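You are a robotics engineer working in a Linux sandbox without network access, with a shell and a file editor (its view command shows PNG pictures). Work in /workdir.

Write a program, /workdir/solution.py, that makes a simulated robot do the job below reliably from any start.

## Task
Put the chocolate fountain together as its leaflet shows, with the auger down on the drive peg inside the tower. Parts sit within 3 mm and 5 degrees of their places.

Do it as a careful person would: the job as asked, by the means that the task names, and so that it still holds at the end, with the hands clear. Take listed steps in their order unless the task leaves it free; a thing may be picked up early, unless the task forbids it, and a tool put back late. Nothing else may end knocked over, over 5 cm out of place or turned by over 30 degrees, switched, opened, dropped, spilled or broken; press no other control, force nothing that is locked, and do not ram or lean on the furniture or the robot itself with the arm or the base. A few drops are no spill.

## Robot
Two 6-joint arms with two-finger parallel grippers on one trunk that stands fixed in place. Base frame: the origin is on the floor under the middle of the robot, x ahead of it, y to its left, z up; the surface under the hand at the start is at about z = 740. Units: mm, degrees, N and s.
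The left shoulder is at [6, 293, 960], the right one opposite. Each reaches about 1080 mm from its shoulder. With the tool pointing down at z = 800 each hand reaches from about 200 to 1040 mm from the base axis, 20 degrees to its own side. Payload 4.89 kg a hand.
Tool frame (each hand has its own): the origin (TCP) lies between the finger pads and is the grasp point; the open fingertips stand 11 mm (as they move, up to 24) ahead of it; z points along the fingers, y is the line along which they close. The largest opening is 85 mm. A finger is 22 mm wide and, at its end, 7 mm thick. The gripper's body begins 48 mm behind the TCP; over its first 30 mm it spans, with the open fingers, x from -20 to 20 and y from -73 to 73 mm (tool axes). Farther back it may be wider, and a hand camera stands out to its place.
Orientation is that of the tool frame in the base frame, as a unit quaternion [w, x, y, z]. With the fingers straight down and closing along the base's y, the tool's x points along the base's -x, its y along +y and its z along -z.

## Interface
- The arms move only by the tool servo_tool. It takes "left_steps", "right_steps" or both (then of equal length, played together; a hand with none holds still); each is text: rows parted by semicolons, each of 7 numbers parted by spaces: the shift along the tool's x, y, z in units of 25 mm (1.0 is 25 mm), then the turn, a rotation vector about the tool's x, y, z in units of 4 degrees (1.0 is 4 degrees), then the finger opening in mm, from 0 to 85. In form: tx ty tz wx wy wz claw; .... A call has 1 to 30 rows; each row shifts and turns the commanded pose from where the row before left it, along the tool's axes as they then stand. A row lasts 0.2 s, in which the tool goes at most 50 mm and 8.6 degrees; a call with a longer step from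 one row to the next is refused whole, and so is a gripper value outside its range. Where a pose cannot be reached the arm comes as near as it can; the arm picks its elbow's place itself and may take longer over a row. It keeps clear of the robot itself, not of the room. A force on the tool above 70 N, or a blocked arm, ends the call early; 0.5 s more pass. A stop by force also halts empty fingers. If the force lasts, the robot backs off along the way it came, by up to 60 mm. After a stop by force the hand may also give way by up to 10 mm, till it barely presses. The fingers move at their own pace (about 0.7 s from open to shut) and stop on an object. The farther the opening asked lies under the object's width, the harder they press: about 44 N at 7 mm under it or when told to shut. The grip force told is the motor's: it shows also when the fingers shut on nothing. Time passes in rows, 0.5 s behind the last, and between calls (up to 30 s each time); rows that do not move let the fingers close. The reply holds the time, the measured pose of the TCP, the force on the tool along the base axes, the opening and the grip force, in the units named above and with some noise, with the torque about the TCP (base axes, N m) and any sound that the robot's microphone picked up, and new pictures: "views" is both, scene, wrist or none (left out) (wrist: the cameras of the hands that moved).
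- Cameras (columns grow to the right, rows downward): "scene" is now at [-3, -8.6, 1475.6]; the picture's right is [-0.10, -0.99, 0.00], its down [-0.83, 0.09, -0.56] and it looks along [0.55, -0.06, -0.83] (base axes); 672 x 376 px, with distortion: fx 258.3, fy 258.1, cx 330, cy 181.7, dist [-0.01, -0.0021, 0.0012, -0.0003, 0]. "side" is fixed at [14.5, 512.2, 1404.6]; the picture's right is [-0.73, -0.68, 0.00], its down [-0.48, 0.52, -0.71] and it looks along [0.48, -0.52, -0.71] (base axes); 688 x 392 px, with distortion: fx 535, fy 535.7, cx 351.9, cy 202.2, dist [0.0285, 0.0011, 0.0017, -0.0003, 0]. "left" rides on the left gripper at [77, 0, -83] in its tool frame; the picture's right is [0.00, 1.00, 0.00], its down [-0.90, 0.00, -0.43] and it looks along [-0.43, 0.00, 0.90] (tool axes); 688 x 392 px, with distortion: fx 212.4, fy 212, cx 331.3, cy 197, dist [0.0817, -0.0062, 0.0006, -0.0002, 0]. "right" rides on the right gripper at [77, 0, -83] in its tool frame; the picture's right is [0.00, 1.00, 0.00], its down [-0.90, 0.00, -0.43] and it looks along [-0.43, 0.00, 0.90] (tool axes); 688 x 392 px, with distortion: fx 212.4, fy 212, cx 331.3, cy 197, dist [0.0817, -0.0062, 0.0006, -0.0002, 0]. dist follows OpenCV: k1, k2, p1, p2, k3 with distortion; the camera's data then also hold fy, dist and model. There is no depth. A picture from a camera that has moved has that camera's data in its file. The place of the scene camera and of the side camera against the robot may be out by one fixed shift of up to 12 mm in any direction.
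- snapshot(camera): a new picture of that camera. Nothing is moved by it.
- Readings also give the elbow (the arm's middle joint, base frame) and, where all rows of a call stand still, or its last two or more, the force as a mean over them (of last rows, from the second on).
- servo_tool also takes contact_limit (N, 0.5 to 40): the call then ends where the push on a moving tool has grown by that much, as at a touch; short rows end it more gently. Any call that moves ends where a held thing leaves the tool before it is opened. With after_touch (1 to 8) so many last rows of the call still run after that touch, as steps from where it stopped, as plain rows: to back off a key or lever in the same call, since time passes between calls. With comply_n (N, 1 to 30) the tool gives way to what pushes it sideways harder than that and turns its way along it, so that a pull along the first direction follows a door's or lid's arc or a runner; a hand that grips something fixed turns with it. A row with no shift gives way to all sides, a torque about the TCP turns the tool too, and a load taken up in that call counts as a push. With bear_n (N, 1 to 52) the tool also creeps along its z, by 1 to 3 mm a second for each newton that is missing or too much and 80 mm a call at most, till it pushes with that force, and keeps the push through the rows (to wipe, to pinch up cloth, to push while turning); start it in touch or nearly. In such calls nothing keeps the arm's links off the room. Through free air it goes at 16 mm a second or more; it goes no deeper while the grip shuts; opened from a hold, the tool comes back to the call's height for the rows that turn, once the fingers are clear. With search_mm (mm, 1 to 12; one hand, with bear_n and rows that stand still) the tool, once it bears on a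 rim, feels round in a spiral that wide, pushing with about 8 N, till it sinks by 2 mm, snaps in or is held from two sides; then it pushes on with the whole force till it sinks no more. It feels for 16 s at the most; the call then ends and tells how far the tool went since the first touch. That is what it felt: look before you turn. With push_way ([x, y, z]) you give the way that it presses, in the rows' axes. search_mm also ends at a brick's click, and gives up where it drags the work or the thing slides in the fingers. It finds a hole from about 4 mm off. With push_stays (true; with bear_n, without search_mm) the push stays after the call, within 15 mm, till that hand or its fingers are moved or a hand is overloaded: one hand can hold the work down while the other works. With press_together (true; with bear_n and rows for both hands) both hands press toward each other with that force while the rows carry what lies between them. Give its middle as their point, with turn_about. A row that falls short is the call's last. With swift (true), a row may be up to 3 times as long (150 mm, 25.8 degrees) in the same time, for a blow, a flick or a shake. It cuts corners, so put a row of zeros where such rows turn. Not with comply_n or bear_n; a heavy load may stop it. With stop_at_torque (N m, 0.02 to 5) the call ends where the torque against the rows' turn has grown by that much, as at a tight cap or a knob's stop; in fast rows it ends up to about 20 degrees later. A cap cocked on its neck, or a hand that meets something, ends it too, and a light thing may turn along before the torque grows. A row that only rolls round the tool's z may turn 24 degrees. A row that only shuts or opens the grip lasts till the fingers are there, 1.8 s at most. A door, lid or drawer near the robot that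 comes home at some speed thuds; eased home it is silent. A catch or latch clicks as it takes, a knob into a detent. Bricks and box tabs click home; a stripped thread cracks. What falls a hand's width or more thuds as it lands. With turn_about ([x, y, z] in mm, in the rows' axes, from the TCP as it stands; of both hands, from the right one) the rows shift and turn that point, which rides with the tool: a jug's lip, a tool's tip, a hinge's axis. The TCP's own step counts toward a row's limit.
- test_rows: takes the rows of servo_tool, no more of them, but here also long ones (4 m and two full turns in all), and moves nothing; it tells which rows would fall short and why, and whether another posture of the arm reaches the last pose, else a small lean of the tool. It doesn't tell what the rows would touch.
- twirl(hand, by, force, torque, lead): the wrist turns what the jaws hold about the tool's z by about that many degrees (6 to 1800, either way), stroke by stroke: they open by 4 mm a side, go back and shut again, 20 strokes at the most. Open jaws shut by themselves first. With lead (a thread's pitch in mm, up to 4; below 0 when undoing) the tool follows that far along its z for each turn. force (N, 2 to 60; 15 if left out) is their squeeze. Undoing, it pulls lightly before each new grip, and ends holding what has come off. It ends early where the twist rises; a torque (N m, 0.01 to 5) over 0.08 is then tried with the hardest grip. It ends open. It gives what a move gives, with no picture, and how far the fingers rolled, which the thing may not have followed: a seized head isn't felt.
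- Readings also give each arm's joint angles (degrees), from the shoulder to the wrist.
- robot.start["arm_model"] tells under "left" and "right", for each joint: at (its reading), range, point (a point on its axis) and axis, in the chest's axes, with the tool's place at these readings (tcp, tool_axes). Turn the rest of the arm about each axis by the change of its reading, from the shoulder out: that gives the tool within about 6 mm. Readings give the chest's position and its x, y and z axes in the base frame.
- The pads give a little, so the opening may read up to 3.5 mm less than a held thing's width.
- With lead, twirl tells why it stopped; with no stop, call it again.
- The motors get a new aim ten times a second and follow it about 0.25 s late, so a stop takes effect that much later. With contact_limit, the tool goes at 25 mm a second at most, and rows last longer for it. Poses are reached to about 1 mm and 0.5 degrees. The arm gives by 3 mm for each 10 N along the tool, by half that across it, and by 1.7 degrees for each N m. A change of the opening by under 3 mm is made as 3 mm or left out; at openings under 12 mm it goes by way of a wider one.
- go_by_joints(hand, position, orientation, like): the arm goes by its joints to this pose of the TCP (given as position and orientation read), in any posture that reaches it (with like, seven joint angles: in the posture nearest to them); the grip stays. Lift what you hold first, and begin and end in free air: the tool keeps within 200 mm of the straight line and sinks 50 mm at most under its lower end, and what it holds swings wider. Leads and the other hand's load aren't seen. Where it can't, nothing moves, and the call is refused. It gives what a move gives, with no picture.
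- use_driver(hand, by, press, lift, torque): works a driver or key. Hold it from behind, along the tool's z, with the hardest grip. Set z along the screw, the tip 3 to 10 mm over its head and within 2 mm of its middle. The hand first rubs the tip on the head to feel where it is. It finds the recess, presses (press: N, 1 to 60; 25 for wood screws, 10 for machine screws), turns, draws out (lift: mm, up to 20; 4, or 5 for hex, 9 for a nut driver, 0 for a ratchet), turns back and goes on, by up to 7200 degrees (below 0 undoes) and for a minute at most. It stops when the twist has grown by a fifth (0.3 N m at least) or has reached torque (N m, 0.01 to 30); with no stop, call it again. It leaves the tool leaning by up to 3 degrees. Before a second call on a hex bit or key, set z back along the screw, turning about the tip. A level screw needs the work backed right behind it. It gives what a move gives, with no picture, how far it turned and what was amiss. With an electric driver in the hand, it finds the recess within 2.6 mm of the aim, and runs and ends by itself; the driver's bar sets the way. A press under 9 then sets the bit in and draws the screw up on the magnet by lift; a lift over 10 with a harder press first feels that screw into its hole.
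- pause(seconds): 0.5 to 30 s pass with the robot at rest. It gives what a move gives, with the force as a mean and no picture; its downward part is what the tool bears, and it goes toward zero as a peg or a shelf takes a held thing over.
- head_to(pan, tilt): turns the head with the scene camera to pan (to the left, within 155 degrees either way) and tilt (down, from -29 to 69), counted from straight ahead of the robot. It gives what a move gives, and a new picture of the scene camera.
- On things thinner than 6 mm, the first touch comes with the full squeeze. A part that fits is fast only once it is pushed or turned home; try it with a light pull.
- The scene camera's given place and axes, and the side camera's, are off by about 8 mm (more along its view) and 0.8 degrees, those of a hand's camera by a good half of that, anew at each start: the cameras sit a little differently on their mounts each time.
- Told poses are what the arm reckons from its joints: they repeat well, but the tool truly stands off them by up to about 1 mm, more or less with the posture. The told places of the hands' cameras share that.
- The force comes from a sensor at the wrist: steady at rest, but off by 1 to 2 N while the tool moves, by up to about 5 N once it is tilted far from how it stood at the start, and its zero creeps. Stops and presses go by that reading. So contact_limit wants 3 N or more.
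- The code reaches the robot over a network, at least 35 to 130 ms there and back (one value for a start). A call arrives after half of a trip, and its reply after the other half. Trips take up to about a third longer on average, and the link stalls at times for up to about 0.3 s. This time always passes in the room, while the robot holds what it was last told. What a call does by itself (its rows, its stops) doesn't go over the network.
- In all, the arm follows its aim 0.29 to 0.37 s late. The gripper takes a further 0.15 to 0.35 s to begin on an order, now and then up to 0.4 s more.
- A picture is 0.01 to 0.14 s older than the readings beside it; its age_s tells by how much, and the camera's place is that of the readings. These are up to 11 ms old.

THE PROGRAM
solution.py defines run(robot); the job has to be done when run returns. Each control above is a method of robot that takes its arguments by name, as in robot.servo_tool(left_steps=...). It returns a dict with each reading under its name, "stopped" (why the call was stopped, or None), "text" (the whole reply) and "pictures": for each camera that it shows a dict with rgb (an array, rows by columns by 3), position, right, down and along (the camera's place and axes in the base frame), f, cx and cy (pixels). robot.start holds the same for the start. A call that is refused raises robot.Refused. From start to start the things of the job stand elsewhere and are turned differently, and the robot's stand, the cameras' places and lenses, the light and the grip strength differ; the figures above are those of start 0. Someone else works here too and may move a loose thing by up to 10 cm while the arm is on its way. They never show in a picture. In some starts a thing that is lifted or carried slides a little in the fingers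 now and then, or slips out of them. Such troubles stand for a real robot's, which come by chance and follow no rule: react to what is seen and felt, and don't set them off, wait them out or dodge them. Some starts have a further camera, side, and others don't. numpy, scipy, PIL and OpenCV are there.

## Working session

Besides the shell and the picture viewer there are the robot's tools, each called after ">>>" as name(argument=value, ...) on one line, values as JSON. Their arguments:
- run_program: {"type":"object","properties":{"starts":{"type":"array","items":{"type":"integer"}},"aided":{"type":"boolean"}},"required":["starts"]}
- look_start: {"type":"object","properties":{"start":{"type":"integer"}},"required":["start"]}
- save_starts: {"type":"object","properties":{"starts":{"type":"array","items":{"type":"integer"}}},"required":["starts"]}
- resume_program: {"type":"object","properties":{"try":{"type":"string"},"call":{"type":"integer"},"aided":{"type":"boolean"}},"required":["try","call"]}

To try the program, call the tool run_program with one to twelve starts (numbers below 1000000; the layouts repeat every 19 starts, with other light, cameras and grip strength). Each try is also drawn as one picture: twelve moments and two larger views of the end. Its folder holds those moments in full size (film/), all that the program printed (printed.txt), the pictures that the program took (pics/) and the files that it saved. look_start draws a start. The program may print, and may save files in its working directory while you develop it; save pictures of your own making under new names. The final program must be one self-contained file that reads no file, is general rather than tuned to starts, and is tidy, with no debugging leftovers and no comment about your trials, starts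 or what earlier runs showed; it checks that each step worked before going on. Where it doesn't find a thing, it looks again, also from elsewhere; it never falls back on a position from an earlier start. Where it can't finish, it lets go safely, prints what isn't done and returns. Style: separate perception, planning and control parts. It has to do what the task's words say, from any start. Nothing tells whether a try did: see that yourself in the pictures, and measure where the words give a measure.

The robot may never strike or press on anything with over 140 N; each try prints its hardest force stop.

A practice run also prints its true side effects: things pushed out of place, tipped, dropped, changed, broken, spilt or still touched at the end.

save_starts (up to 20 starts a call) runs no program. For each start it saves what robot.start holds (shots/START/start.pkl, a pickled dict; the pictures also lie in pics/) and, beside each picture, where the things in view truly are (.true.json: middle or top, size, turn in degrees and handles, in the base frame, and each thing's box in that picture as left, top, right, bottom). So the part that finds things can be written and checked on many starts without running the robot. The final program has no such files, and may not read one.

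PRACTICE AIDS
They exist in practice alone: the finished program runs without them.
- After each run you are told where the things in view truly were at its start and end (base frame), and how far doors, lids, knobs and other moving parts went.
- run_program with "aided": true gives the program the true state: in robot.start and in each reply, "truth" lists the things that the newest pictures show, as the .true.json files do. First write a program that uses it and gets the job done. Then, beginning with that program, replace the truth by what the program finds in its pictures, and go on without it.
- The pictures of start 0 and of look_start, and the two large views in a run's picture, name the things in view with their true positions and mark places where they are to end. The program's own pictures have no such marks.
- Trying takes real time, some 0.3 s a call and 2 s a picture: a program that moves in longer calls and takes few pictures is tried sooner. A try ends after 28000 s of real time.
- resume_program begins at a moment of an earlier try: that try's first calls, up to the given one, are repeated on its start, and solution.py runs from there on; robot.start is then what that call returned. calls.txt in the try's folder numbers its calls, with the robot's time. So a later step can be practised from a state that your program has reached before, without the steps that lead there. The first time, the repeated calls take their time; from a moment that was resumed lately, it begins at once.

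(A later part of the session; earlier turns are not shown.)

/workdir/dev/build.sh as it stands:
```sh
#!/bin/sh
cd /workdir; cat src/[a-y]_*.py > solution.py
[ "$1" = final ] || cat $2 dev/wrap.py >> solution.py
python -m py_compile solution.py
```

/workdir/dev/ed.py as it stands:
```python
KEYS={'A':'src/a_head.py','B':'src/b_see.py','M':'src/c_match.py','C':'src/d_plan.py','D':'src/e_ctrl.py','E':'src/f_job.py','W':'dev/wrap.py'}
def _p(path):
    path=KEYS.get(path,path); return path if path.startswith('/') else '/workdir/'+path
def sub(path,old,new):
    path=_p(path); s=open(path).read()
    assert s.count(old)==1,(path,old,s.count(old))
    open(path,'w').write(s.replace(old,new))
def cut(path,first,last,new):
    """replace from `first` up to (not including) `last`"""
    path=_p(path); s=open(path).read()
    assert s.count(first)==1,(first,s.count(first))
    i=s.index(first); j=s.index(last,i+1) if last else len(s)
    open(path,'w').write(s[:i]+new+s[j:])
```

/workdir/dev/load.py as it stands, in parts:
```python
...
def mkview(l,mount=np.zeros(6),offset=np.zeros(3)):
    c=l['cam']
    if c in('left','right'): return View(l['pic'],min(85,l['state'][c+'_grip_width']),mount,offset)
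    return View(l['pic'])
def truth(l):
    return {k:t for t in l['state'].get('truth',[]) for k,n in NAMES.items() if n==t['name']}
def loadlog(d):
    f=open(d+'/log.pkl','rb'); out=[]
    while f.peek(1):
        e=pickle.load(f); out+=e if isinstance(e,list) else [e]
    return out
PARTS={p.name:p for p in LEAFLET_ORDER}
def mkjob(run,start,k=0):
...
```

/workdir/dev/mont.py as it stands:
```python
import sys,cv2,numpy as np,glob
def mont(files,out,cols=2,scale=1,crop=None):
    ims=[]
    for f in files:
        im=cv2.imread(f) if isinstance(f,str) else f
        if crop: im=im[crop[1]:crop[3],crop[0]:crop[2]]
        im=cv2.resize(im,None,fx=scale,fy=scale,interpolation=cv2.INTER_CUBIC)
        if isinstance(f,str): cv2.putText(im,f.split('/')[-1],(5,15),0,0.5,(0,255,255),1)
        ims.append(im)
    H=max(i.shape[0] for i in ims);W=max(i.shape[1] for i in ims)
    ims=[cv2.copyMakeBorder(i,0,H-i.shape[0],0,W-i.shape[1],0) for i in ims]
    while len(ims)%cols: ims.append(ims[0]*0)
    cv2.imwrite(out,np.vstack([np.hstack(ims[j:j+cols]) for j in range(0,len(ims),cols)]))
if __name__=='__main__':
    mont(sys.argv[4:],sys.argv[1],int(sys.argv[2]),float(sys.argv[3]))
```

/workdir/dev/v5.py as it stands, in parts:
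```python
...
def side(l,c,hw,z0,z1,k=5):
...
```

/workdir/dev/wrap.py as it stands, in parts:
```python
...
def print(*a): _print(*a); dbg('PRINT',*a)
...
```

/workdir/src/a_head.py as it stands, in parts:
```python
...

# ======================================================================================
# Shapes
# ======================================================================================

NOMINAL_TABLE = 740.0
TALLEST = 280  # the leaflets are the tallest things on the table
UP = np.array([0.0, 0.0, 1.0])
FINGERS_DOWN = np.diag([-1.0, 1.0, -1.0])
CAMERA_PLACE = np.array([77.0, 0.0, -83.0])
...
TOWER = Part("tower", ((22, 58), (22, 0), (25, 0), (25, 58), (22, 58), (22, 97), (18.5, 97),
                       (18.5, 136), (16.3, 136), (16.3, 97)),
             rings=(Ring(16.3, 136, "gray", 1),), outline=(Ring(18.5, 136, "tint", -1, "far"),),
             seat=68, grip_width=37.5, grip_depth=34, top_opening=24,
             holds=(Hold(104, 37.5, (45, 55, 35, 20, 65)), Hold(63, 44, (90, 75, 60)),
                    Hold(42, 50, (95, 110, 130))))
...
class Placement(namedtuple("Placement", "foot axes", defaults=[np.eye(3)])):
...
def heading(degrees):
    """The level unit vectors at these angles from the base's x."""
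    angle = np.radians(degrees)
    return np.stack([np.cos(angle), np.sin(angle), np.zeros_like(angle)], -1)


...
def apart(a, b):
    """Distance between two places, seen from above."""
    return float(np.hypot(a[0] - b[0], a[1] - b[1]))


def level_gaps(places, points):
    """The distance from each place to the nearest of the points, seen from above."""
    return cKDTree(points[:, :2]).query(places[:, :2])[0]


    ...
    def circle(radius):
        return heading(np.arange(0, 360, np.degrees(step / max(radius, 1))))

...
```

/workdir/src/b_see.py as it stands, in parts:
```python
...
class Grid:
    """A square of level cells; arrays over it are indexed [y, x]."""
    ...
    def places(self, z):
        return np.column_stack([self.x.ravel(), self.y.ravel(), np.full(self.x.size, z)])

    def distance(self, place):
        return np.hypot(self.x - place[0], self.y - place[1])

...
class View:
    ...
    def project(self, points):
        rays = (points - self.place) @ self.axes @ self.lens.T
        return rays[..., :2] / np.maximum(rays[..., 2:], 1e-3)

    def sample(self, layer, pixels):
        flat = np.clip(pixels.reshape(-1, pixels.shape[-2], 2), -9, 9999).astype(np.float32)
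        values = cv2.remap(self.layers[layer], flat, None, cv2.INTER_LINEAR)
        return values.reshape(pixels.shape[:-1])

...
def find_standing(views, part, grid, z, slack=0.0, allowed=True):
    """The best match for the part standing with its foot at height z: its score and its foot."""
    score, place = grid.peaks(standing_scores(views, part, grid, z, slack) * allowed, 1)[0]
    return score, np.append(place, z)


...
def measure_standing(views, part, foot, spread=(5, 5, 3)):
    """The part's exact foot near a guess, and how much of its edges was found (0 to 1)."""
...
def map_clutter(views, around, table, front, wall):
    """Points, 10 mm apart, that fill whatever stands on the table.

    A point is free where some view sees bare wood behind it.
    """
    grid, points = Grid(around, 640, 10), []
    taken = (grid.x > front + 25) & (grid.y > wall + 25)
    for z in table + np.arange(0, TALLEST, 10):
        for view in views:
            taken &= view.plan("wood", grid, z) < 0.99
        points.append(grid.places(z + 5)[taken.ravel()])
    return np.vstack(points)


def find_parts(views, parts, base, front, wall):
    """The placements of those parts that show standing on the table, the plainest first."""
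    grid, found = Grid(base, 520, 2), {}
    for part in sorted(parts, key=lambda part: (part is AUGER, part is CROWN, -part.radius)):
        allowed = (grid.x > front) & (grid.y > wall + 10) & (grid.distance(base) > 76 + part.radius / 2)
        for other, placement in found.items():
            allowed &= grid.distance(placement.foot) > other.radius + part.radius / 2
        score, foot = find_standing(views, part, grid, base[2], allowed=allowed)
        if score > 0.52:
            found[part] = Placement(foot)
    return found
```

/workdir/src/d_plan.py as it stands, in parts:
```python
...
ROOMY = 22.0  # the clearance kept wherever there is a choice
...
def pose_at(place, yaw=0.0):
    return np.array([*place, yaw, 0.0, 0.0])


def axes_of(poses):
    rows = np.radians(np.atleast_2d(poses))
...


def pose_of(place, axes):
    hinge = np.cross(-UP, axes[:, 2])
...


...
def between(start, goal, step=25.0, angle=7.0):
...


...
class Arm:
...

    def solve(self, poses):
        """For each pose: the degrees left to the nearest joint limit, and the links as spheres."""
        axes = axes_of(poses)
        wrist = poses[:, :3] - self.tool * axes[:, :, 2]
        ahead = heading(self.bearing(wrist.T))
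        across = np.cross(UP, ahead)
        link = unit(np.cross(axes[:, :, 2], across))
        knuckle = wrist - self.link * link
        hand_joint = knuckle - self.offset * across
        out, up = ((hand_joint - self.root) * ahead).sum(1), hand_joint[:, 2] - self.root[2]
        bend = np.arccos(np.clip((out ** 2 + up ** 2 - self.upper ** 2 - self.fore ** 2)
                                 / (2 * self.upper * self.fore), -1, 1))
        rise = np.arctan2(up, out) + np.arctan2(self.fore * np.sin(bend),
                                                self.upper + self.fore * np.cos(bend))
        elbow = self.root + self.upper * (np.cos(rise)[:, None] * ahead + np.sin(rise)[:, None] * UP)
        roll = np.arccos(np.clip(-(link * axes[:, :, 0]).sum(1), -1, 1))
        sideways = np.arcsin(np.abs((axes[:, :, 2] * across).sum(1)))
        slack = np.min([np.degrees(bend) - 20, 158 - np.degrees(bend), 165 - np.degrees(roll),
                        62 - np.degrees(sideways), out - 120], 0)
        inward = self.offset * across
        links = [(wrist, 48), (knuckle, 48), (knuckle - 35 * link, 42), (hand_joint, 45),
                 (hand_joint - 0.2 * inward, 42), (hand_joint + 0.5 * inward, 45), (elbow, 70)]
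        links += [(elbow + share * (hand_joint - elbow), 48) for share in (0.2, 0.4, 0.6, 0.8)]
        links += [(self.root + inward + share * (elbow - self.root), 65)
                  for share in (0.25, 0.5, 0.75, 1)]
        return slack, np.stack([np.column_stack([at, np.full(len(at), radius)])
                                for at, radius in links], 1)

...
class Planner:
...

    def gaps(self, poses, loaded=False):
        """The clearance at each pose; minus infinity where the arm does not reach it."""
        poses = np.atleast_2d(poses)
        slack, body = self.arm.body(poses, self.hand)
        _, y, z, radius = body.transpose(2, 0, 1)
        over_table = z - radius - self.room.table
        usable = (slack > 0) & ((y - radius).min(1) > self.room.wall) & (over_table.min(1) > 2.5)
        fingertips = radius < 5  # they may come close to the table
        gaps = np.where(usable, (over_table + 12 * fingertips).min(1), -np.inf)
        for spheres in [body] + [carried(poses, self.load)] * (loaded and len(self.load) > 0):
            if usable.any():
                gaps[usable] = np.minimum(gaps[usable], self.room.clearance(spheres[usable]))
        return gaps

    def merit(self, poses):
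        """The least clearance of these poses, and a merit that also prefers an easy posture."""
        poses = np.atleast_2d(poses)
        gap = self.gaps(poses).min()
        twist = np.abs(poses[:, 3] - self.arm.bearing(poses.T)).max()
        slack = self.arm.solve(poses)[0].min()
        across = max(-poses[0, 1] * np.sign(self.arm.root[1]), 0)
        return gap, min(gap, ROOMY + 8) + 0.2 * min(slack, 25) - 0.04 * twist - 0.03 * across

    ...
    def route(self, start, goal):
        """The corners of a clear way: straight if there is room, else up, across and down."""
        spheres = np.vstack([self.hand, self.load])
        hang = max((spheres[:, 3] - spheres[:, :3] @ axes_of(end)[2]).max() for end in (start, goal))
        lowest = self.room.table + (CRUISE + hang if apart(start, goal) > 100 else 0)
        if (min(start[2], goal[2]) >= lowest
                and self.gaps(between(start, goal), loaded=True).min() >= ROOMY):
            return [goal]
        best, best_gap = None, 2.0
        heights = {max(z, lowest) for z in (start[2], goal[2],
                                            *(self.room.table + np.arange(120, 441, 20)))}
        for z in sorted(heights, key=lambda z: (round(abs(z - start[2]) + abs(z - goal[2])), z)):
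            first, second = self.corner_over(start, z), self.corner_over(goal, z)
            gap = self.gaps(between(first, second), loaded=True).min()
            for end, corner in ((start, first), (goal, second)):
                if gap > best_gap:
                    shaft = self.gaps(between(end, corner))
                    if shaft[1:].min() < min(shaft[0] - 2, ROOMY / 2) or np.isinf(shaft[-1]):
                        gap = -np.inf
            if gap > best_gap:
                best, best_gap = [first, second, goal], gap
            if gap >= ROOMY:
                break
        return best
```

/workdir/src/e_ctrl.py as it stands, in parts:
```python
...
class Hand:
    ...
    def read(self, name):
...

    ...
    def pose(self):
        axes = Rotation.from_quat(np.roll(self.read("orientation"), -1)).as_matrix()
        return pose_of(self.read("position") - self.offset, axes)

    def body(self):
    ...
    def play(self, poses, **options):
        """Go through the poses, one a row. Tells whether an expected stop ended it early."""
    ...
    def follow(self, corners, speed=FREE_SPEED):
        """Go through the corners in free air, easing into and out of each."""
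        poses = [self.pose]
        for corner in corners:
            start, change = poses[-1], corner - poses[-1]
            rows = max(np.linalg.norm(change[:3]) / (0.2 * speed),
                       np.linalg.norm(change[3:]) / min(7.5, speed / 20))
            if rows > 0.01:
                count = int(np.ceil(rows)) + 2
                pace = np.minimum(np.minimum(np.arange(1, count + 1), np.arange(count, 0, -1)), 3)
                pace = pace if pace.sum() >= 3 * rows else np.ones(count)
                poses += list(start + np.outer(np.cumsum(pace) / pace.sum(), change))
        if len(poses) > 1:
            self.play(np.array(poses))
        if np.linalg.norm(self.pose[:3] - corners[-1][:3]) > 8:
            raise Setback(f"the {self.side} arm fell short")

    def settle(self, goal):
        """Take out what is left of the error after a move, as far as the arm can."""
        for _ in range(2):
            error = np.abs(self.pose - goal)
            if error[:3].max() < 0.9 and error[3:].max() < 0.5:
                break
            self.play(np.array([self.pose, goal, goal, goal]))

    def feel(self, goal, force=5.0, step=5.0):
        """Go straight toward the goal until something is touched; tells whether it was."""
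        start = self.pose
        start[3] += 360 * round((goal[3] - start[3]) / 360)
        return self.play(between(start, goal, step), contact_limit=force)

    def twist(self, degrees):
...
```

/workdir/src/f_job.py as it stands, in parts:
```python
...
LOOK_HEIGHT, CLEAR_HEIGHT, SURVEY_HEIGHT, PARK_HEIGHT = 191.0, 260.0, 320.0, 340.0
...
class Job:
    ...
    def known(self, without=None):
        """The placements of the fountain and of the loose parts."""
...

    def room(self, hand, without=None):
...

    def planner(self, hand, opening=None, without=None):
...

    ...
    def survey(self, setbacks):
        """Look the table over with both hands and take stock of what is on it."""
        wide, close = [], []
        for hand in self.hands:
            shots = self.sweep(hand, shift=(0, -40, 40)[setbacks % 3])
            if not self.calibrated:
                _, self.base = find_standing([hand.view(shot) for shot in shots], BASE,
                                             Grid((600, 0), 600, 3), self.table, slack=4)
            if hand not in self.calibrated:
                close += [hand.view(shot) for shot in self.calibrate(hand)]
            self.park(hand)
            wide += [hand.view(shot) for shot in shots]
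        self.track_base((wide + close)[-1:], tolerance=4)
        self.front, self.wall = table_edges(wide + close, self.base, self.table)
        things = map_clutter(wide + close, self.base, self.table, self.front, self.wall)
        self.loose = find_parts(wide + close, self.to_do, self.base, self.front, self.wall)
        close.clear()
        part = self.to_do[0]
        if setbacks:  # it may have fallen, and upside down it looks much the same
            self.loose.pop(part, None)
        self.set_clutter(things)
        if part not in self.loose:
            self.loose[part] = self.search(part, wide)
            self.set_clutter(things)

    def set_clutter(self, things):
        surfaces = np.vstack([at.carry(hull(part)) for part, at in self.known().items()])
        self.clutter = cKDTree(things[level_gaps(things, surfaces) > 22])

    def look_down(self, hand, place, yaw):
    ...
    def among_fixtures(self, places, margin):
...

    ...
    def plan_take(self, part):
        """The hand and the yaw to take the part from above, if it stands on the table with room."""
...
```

View /tmp/v.png

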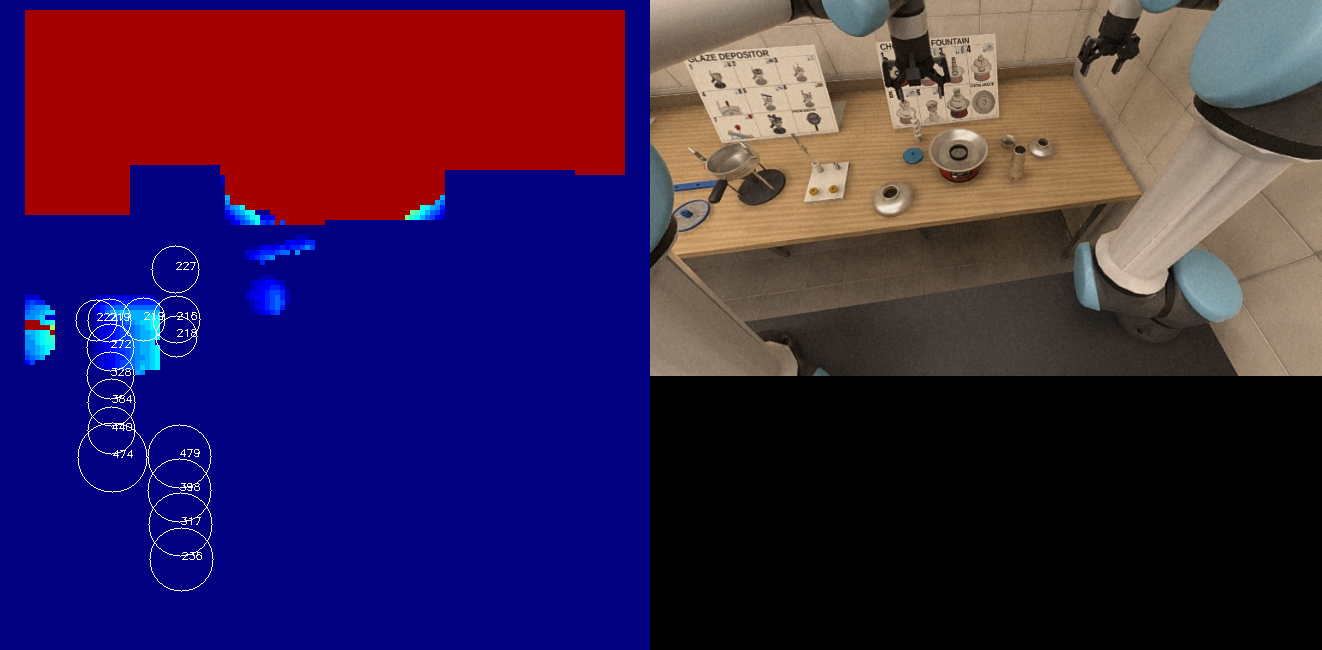

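```bash
cd /workdir && cat > /tmp/t.py <<'E'
exec(open('/workdir/dev/load.py').read())
log=loadlog('/workdir/runs/025_start14')
j=mkjob('025_start14',14,1)
ims=[]
for i,l in enumerate(log[:26]):
    if l['cam'] not in('left','right'): continue
    h=j.hands[l['cam']=='right']; v=mkview(l,h.mount,h.offset)
    P=np.array([[625,430,z] for z in range(760,927,15)],float)
    px=v.project(P); seen=v.sample('seen',px[None])[0]; 
    if seen.sum()<3: continue
    print(i,l['tag'][-30:],v.sample('wood',px[None])[0].round(1),seen)
    if len(ims)<4:
        pic=l['pic']; rgb=cv2.undistort(np.array(pic['rgb']),v.lens,np.array(pic['dist']))[...,::-1].copy()
        w=cv2.cvtColor(np.uint8(v.layers['wood']*255),cv2.COLOR_GRAY2BGR)
        for p in px.astype(int): cv2.circle(w,tuple(p),1,(0,0,255),-1)
        ims+= [rgb,w]
mont(ims,'/tmp/v.png',2)
E
OMP_NUM_THREADS=1 python /tmp/t.py
```

```text
2 start [0.  0.  0.  0.  0.  0.4 1.  0.  1.  1.  0.7 0.2] [1. 1. 1. 1. 1. 1. 1. 1. 1. 1. 1. 1.]
4 5 w/survey/sweep/shoot [0. 0. 0. 0. 0. 0. 0. 0. 0. 0. 0. 0.] [1. 1. 1. 0. 0. 0. 0. 0. 0. 0. 0. 0.]
5 8 w/survey/sweep/shoot [0. 0. 0. 0. 0. 0. 0. 0. 0. 1. 1. 0.] [1. 1. 1. 1. 1. 1. 1. 1. 1. 1. 1. 1.]
6 11 w/survey/sweep/shoot [0. 0. 0. 0. 0. 0. 0. 0. 0. 0. 0. 0.] [1. 1. 1. 1. 1. 0. 0. 0. 0. 0. 0. 0.]
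8 17 w/survey/sweep/shoot [0. 0. 0. 0. 0. 1. 0. 0. 0. 0. 0. 0.] [1. 1. 1. 1. 1. 1. 1. 0. 0. 0. 0. 0.]
9 20 w/survey/calibrate/shoot [0. 0. 0. 0. 0. 0. 0. 0. 0. 0. 0. 0.] [1. 1. 1. 1. 0. 0. 0. 0. 0. 0. 0. 0.]
19 52 w/survey/sweep/shoot [0. 0. 0. 0. 0. 1. 0. 0. 0. 0. 0. 0.] [1. 1. 1. 1. 1. 1. 0. 0. 0. 0. 0. 0.]
20 55 w/survey/calibrate/shoot [0. 0. 0. 0. 0. 0. 0. 0. 0. 0. 0. 0.] [1. 1. 1. 0. 0. 0. 0. 0. 0. 0. 0. 0.]
```

View /tmp/v.png

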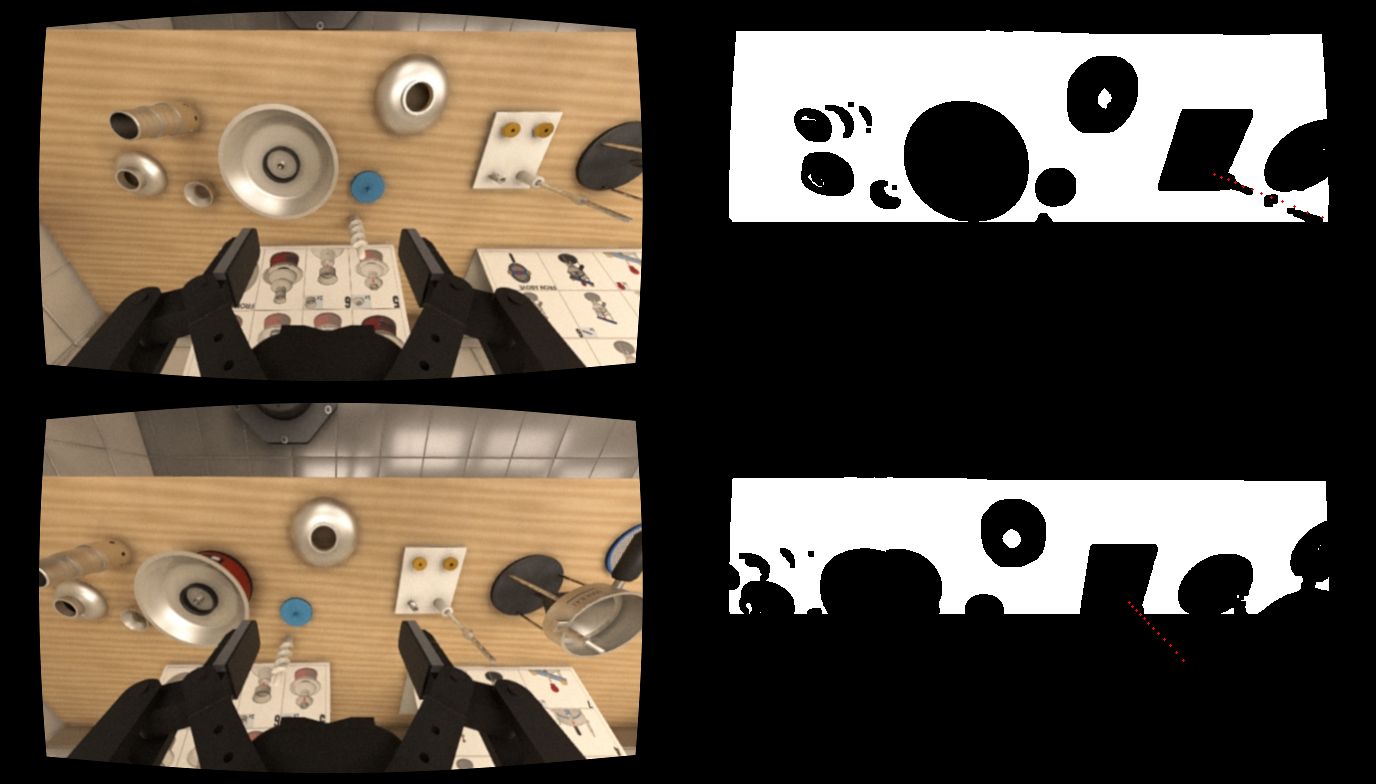

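```bash
cd /workdir && cat > /tmp/t.py <<'E'
exec(open('/workdir/dev/load.py').read())
import re
for d in sorted(glob.glob('runs/01[78]_*')+glob.glob('runs/02[0-5]_*')):
    if not os.path.exists(d+'/log.pkl'): continue
    sts=sorted(glob.glob(d+'/state*'),key=lambda f:int(f.split('state')[-1][:-4]))
    if not sts: continue
    try: log=loadlog(d)
    except Exception: continue
    st=pickle.load(open(sts[-1],'rb')); M=dict(zip(('left','right'),st['mounts']))
    # groups of consecutive sweep pictures
    groups=[];cur=[]
    for l in log:
        if 'sweep' in l['tag']: cur.append(l)
        elif 'calibrate' in l['tag']: pass
        elif cur: groups.append(cur); cur=[]
    for gi,g in enumerate(groups[1:]):
        T={}
        for l in g: T.update(truth(l))
        if 'base' not in T: continue
        views=None
        for n,t in T.items():
            if n=='base': continue
            p=PARTS[n]; c=np.array(t['centre']); 
            if apart(c,T['base']['centre'])<20: continue
            if t['tilt']<5 and gi>0: continue
            if t['tilt']<5 and np.random.rand()<0.6: continue
            views=views or [mkview(l,*M[l['cam']]) for l in g]
            s,f=find_standing(views,p,Grid(c,60,2),740.3)
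            f2,share=measure_standing(views,p,f) if s>0.45 else (f,0)
            if s>0.45 or t['tilt']<5: print(d[5:],n,'tilt',t['tilt'],'z',c[2],'score %.2f share %.2f dz %.1f off %.1f'%(s,share,f2[2]-740.3,apart(f2,c)),flush=True)
E
OMP_NUM_THREADS=1 timeout 550 python /tmp/t.py | sort -k2,3 | cut -c1-110
```

```text
017_start4 auger tilt 0 z 807.0 score 0.90 share 0.78 dz -2.1 off 2.3
018_start8 auger tilt 84 z 839.0 score 0.65 share 0.23 dz -5.9 off 91.3
025_start1 auger tilt 87 z 839.0 score 0.65 share 0.25 dz -22.3 off 87.3
025_start14 auger tilt 90 z 754.0 score 0.58 share 0.28 dz -10.3 off 81.9
025_start14 auger tilt 90 z 754.0 score 0.66 share 0.28 dz -17.0 off 66.4
017_start4 crown tilt 0 z 754.0 score 0.85 share 0.90 dz -3.0 off 1.2
018_start10 crown tilt 0 z 754.0 score 0.86 share 1.00 dz -3.1 off 1.2
018_start12 crown tilt 0 z 754.0 score 0.84 share 0.87 dz -3.3 off 1.6
018_start17 crown tilt 180 z 754.0 score 0.69 share 0.36 dz -9.9 off 8.9
018_start2 crown tilt 180 z 754.0 score 0.77 share 0.28 dz -14.3 off 5.7
018_start7 crown tilt 180 z 754.0 score 0.59 share 0.32 dz -4.4 off 8.3
025_start0 crown tilt 0 z 754.0 score 0.84 share 0.99 dz -2.5 off 0.3
025_start14 crown tilt 0 z 754.0 score 0.85 share 0.77 dz -2.2 off 0.3
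017_start4 large tier tilt 0 z 761.0 score 0.84 share 0.96 dz -3.3 off 3.0
018_start9 large tier tilt 6 z 768.0 score 0.71 share 0.85 dz 5.3 off 3.9
025_start12 large tier tilt 0 z 761.0 score 0.84 share 0.77 dz -0.8 off 2.6
025_start14 large tier tilt 0 z 761.0 score 0.85 share 0.91 dz -2.3 off 2.5
017_start4 small tier tilt 0 z 758.0 score 0.90 share 0.89 dz -3.6 off 1.4
018_start12 small tier tilt 0 z 758.0 score 0.90 share 0.97 dz -2.7 off 2.1
018_start17 small tier tilt 0 z 758.0 score 0.91 share 0.88 dz -2.4 off 1.9
018_start8 small tier tilt 0 z 758.0 score 0.87 share 1.00 dz -2.8 off 1.6
025_start1 small tier tilt 0 z 758.0 score 0.87 share 0.80 dz -3.5 off 2.0
025_start11 small tier tilt 0 z 758.0 score 0.90 share 0.96 dz -1.9 off 1.6
025_start16 small tier tilt 0 z 758.0 score 0.90 share 1.00 dz -2.1 off 2.0
025_start3 small tier tilt 0 z 758.0 score 0.90 share 0.96 dz -2.0 off 1.3
025_start7 small tier tilt 0 z 758.0 score 0.90 share 0.94 dz -2.1 off 2.9
025_start1 tower tilt 0 z 808.0 score 0.75 share 1.00 dz -2.6 off 1.4
025_start11 tower tilt 0 z 808.0 score 0.65 share 1.00 dz -2.1 off 2.3
025_start12 tower tilt 0 z 808.0 score 0.65 share 0.68 dz -1.8 off 2.0
```

```bash
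cd /workdir && cat > /tmp/e.py <<'E'
exec(open('/workdir/dev/ed.py').read())
sub('C','''    def solve(self, poses):
        """For each pose: the degrees left''','''    def unwound(self, pose):
        """The same pose, with its yaw counted the way round that the last joint goes."""
        x, y, z = axes_of(pose).T
        bearing = self.bearing(pose[:3] - self.tool * z)
        link = np.cross(z, heading(bearing + 90))
        yaw = bearing + np.degrees(np.arctan2(-link @ y, -link @ x))
        return pose + [0, 0, 0, 360 * round((yaw - pose[3]) / 360), 0, 0]

    def solve(self, poses):
        """For each pose: the degrees left''')
sub('C','''    def gaps(self, poses, loaded=False):
        """The clearance at each pose; minus infinity where the arm does not reach it."""
''','''    def gaps(self, poses, loaded=False, least_slack=0.0):
        """The clearance at each pose; minus infinity where the arm does not reach it."""
''')
sub('C','''        usable = (slack > 0) & ((y - radius).min(1) > self.room.wall) & (over_table.min(1) > 2.5)
''','''        usable = ((slack > least_slack) & ((y - radius).min(1) > self.room.wall)
                  & (over_table.min(1) > 2.5))
''')
sub('C','''        twist = np.abs(poses[:, 3] - self.arm.bearing(poses.T)).max()
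''','''        twist = np.abs((poses[:, 3] - self.arm.bearing(poses.T) + 180) % 360 - 180).max()
''')
sub('C','''        spheres = np.vstack([self.hand, self.load])
        hang''','''        def gaps(first, last, loaded):  # an arm that stands at its limit has to get away from it
            return self.gaps(between(first, last), loaded, least_slack=-2)

        start, goal = self.arm.unwound(start), self.arm.unwound(goal)
        spheres = np.vstack([self.hand, self.load])
        hang''')
sub('C','''        if (min(start[2], goal[2]) >= lowest
                and self.gaps(between(start, goal), loaded=True).min() >= ROOMY):
''','''        if min(start[2], goal[2]) >= lowest and gaps(start, goal, loaded=True).min() >= ROOMY:
''')
sub('C','''            gap = self.gaps(between(first, second), loaded=True).min()
''','''            gap = gaps(first, second, loaded=True).min()
''')
sub('C','''                    shaft = self.gaps(between(end, corner))
''','''                    shaft = gaps(end, corner, loaded=False)
''')
sub('D','''        return pose_of(self.read("position") - self.offset, axes)
''','''        return self.arm.unwound(pose_of(self.read("position") - self.offset, axes))
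''')
sub('D','''            start, change = poses[-1], corner - poses[-1]
''','''            start, change = poses[-1], self.arm.unwound(corner) - poses[-1]
''')
sub('D','''            error = np.abs(self.pose - goal)
''','''            error = np.abs(self.pose - self.arm.unwound(goal))
''')
sub('D','''        start = self.pose
        start[3] += 360 * round((goal[3] - start[3]) / 360)
        return self.play(between(start, goal, step), contact_limit=force)
''','''        return self.play(between(self.pose, self.arm.unwound(goal), step), contact_limit=force)
''')
sub('A','''TALLEST = 280  # the leaflets are the tallest things on the table
''','''TALLEST = 280  # the leaflets are the tallest things on the table
TALLEST_STEEL = 200  # the neighbouring appliance and its parts
''')
sub('B','''def find_parts(views''','''def built_up(points, around, table):
    """Columns over the wide things among these points.

    They may bear rods or handles of bare steel, which mirrors the wood and so is not mapped.
    """
    grid = Grid(around, 640, 10)
    covered = level_gaps(grid.places(table), points).reshape(grid.x.shape) < 5
    wide = ndimage.binary_opening(covered, Grid((0, 0), 50, 10).distance((0, 0)) <= 51).ravel()
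    return np.vstack([grid.places(table + z + 5)[wide] for z in range(0, TALLEST_STEEL, 10)])


def find_parts(views''')
sub('E','''        if setbacks:  # it may have fallen, and upside down it looks much the same
            self.loose.pop(part, None)
''','''        if setbacks and part in self.loose:  # it may have landed askew or upside down
            upright = measure_standing(wide, part, self.loose[part].foot)[1] > 0.6
            if not upright or (setbacks % 3 == 0 and part is not TOWER):
                del self.loose[part]
''')
sub('E','''        self.clutter = cKDTree(things[level_gaps(things, surfaces) > 22])
''','''        gaps = level_gaps(things, surfaces)
        foreign = things if self.fixtures is None else things[self.among_fixtures(things, 15)]
        columns = built_up(foreign, self.base, self.table)
        self.clutter = cKDTree(np.vstack([things[gaps > 22],
                                          columns[level_gaps(columns, surfaces) > 60]]))
''')
E
python /tmp/e.py; cat > /tmp/t.py <<'E'
exec(open('/workdir/dev/load.py').read())
ims=[]
for d in sorted(glob.glob('runs/025_*')+glob.glob('runs/017_*')):
    run=d[5:]; n=int(run.split('start')[1])
    try: j=mkjob(run,n,0)
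    except Exception as e: print(run,e); continue
    if j.fitted: continue
    def gaps():
        out=[]
        for p in j.loose:
            w=j.plan_take(p)
            if w:
                f=j.loose[p].foot
                out.append((w[0].side[0],int(w[1]),round(j.planner(w[0],p.take_opening,p).gaps(between(pose_at(f+p.grip_height*UP,w[1]),pose_at(f+LOOK_HEIGHT*UP,w[1]),20)).min())))
            else: out.append(None)
        return out
    a=gaps(); n0=len(j.clutter.data); t=time.time(); j.set_clutter(np.array(j.clutter.data)); t=time.time()-t; b=gaps()
    print(run,n0,len(j.clutter.data),'%.1f'%t,[(x,y) for x,y in zip(a,b) if x!=y])
    img=np.zeros((75,130))
    for x,y,z in j.clutter.data:
        r,c=int((950-x)/10),int((650-y)/10)
        if 0<=r<75 and 0<=c<130: img[r,c]=max(img[r,c],z-740)
    im=cv2.applyColorMap(np.uint8(img/285*255),cv2.COLORMAP_JET); im=cv2.resize(im,None,fx=2.5,fy=2.5,interpolation=0)
    for p,at in j.known().items(): cv2.circle(im,(int((650-at.foot[1])/4),int((950-at.foot[0])/4)),int(p.radius/4),(255,255,255),1)
    ims.append(im)
mont(ims,'/tmp/v.png',4)
E
OMP_NUM_THREADS=1 python /tmp/t.py
```

```text
017_start13 113868 197088 0.2 []
017_start15 122645 214225 0.2 []
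017_start18 104787 180167 0.2 []
017_start4 115101 198081 0.2 []
017_start5 122757 211477 0.3 []
017_start6 111183 190863 0.2 []
025_start0 114624 196944 0.3 []
025_start1 105732 181952 0.2 []
025_start10 111500 191240 0.2 []
025_start11 111251 191211 0.3 []
025_start12 113343 195483 0.3 []
025_start14 118451 204331 0.3 [(('l', -60, 29), ('l', 15, 29))]
025_start16 120292 208152 0.2 []
025_start3 117583 203363 0.2 []
025_start5 123277 212597 0.3 []
025_start7 116650 200870 0.3 []
```

View /tmp/v.png

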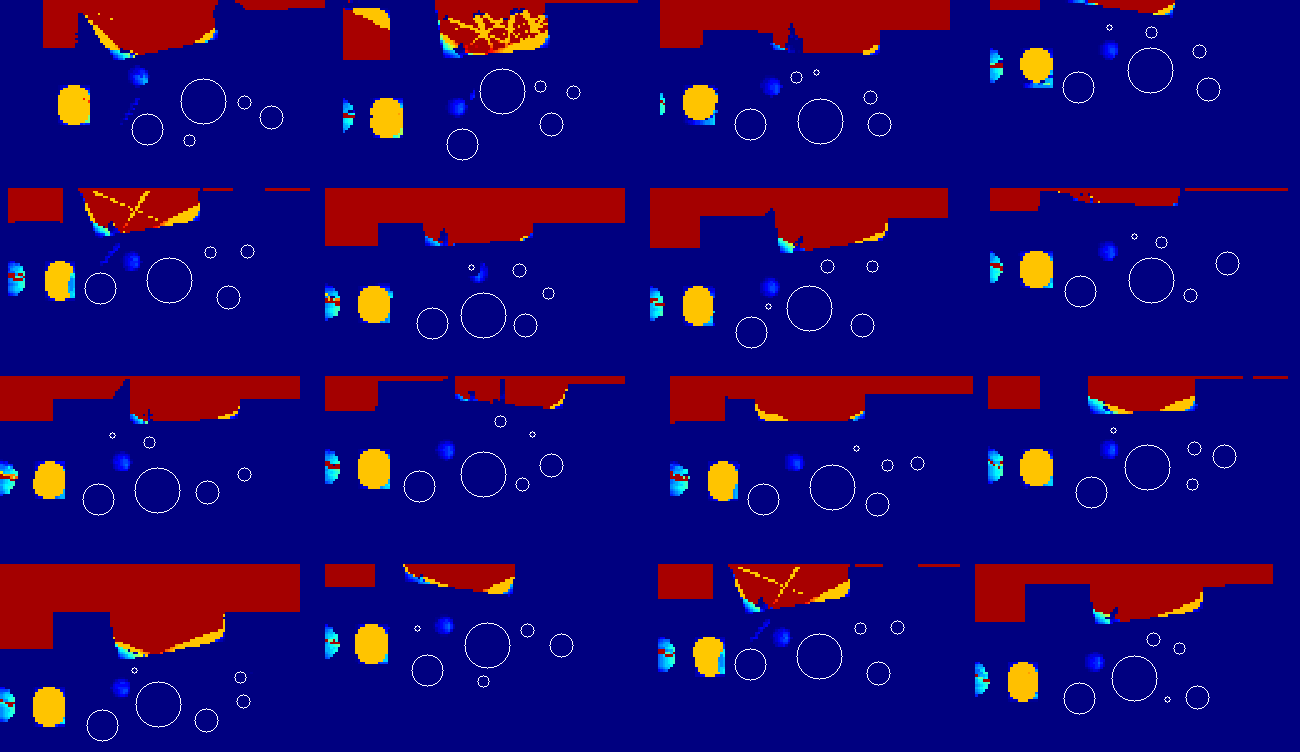

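```bash
cd /workdir && cat > /tmp/e.py <<'E'
exec(open('/workdir/dev/ed.py').read())
sub('B','''    grid, points = Grid(around, 640, 10), []
    taken = (grid.x > front + 25) & (grid.y > wall + 25)
''','''    grid, points = Grid(around, MAP_REACH, 10), []
    taken = (grid.x > front + 25) & (grid.x < ARM_REACH) & (grid.y > wall + 25)
''')
sub('B','''    grid = Grid(around, 640, 10)
    covered''','''    grid = Grid(around, MAP_REACH, 10)
    covered''')
sub('B','''# ======================================================================================


class Grid:''','''# ======================================================================================

MAP_REACH = 760  # how far round the base the table is mapped
ARM_REACH = 1100


class Grid:''')
E
python /tmp/e.py; cat > /tmp/t.py <<'E'
exec(open('/workdir/dev/load.py').read())
ims=[]
for d in sorted(glob.glob('runs/025_*'))[:8]:
    run=d[5:]; n=int(run.split('start')[1])
    j=mkjob(run,n,0); log=loadlog(d)
    k=int(sorted(glob.glob(d+'/state*'),key=lambda f:int(f.split('state')[-1][:-4]))[0].split('state')[-1][:-4])
    views=[mkview(l,j.hands[l['cam']=='right'].mount,j.hands[l['cam']=='right'].offset) for l in log[:k] if 'survey' in l['tag']]
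    t=time.time(); things=map_clutter(views,j.base,j.table,j.front,j.wall); j.set_clutter(things); print(run,len(j.clutter.data),time.time()-t,[bool(j.plan_take(p)) for p in j.loose])
    img=np.zeros((75,150))
    for x,y,z in j.clutter.data:
        r,c=int((950-x)/10),int((850-y)/10)
        if 0<=r<75 and 0<=c<150: img[r,c]=max(img[r,c],z-740)
    im=cv2.applyColorMap(np.uint8(img/285*255),cv2.COLORMAP_JET); im=cv2.resize(im,None,fx=2.5,fy=2.5,interpolation=0)
    for p,at in j.known().items(): cv2.circle(im,(int((850-at.foot[1])/4),int((950-at.foot[0])/4)),int(p.radius/4),(255,255,255),1)
    ims.append(im)
mont(ims,'/tmp/v.png',3)
E
OMP_NUM_THREADS=1 python /tmp/t.py
```

```text
025_start0 217156 0.523181676864624 [True, True, True, True, True]
025_start1 131550 0.29157090187072754 [True, True, True, True, True]
025_start10 190613 0.35272789001464844 [True, True, True, True, True]
025_start11 150818 0.33808231353759766 [True, True, True, True, True]
025_start12 190196 0.3559746742248535 [True, True, True, True, True]
025_start14 149232 0.31459569931030273 [True, True, True, True, True]
025_start16 280551 0.49797534942626953 [True, True, True, True, True]
025_start3 123162 0.2583158016204834 [True, True, True, True, True]
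```

View /tmp/v.png

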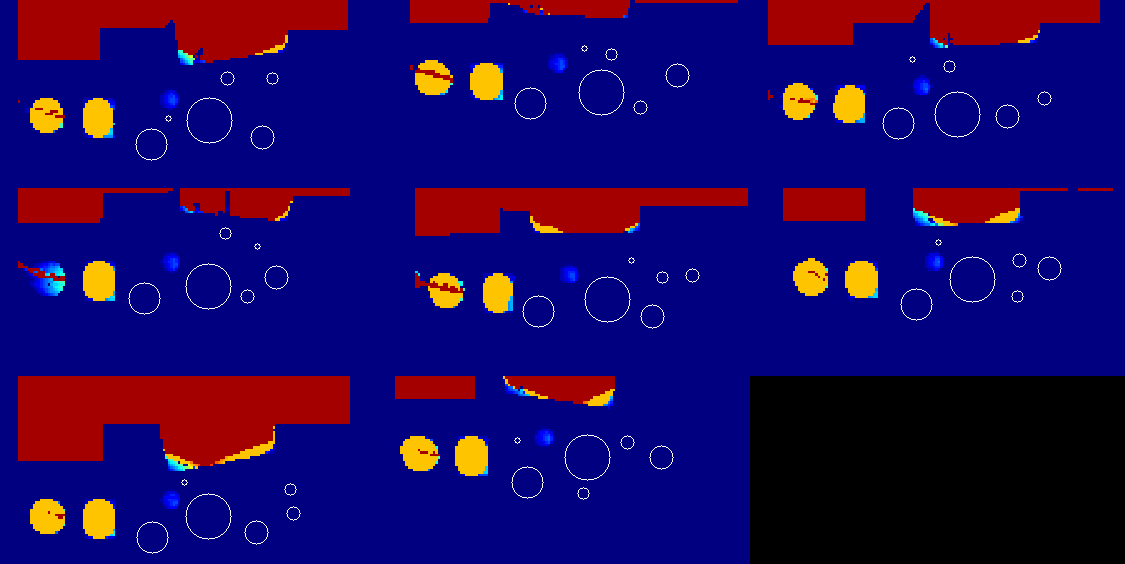

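```bash
cd /workdir && cat > /tmp/e.py <<'E'
exec(open('/workdir/dev/ed.py').read())
sub('B','''    wide = ndimage.binary_opening(covered, Grid((0, 0), 50, 10).distance((0, 0)) <= 51).ravel()
''','''    disc = Grid((0, 0), 50, 10).distance((0, 0)) < 51
    wide = ndimage.binary_opening(ndimage.binary_closing(covered, np.ones((3, 3))), disc).ravel()
''')
E
python /tmp/e.py; sed -i 's/\[:8\]:/[3:4]:/' /tmp/t.py; echo 'print((img[:,:30]>190).sum())' >> /tmp/t.py; OMP_NUM_THREADS=1 python /tmp/t.py; dev/build.sh; tail -3 solution.py
```

```text
025_start11 154998 0.39626407623291016 [True, True, True, True, True]
496
    import resource
    try: _run(_Spy(robot)); dbg('RSS',resource.getrusage(resource.RUSAGE_SELF).ru_maxrss//1024)
    except Exception: dbg(_tb.format_exc()); raise
```

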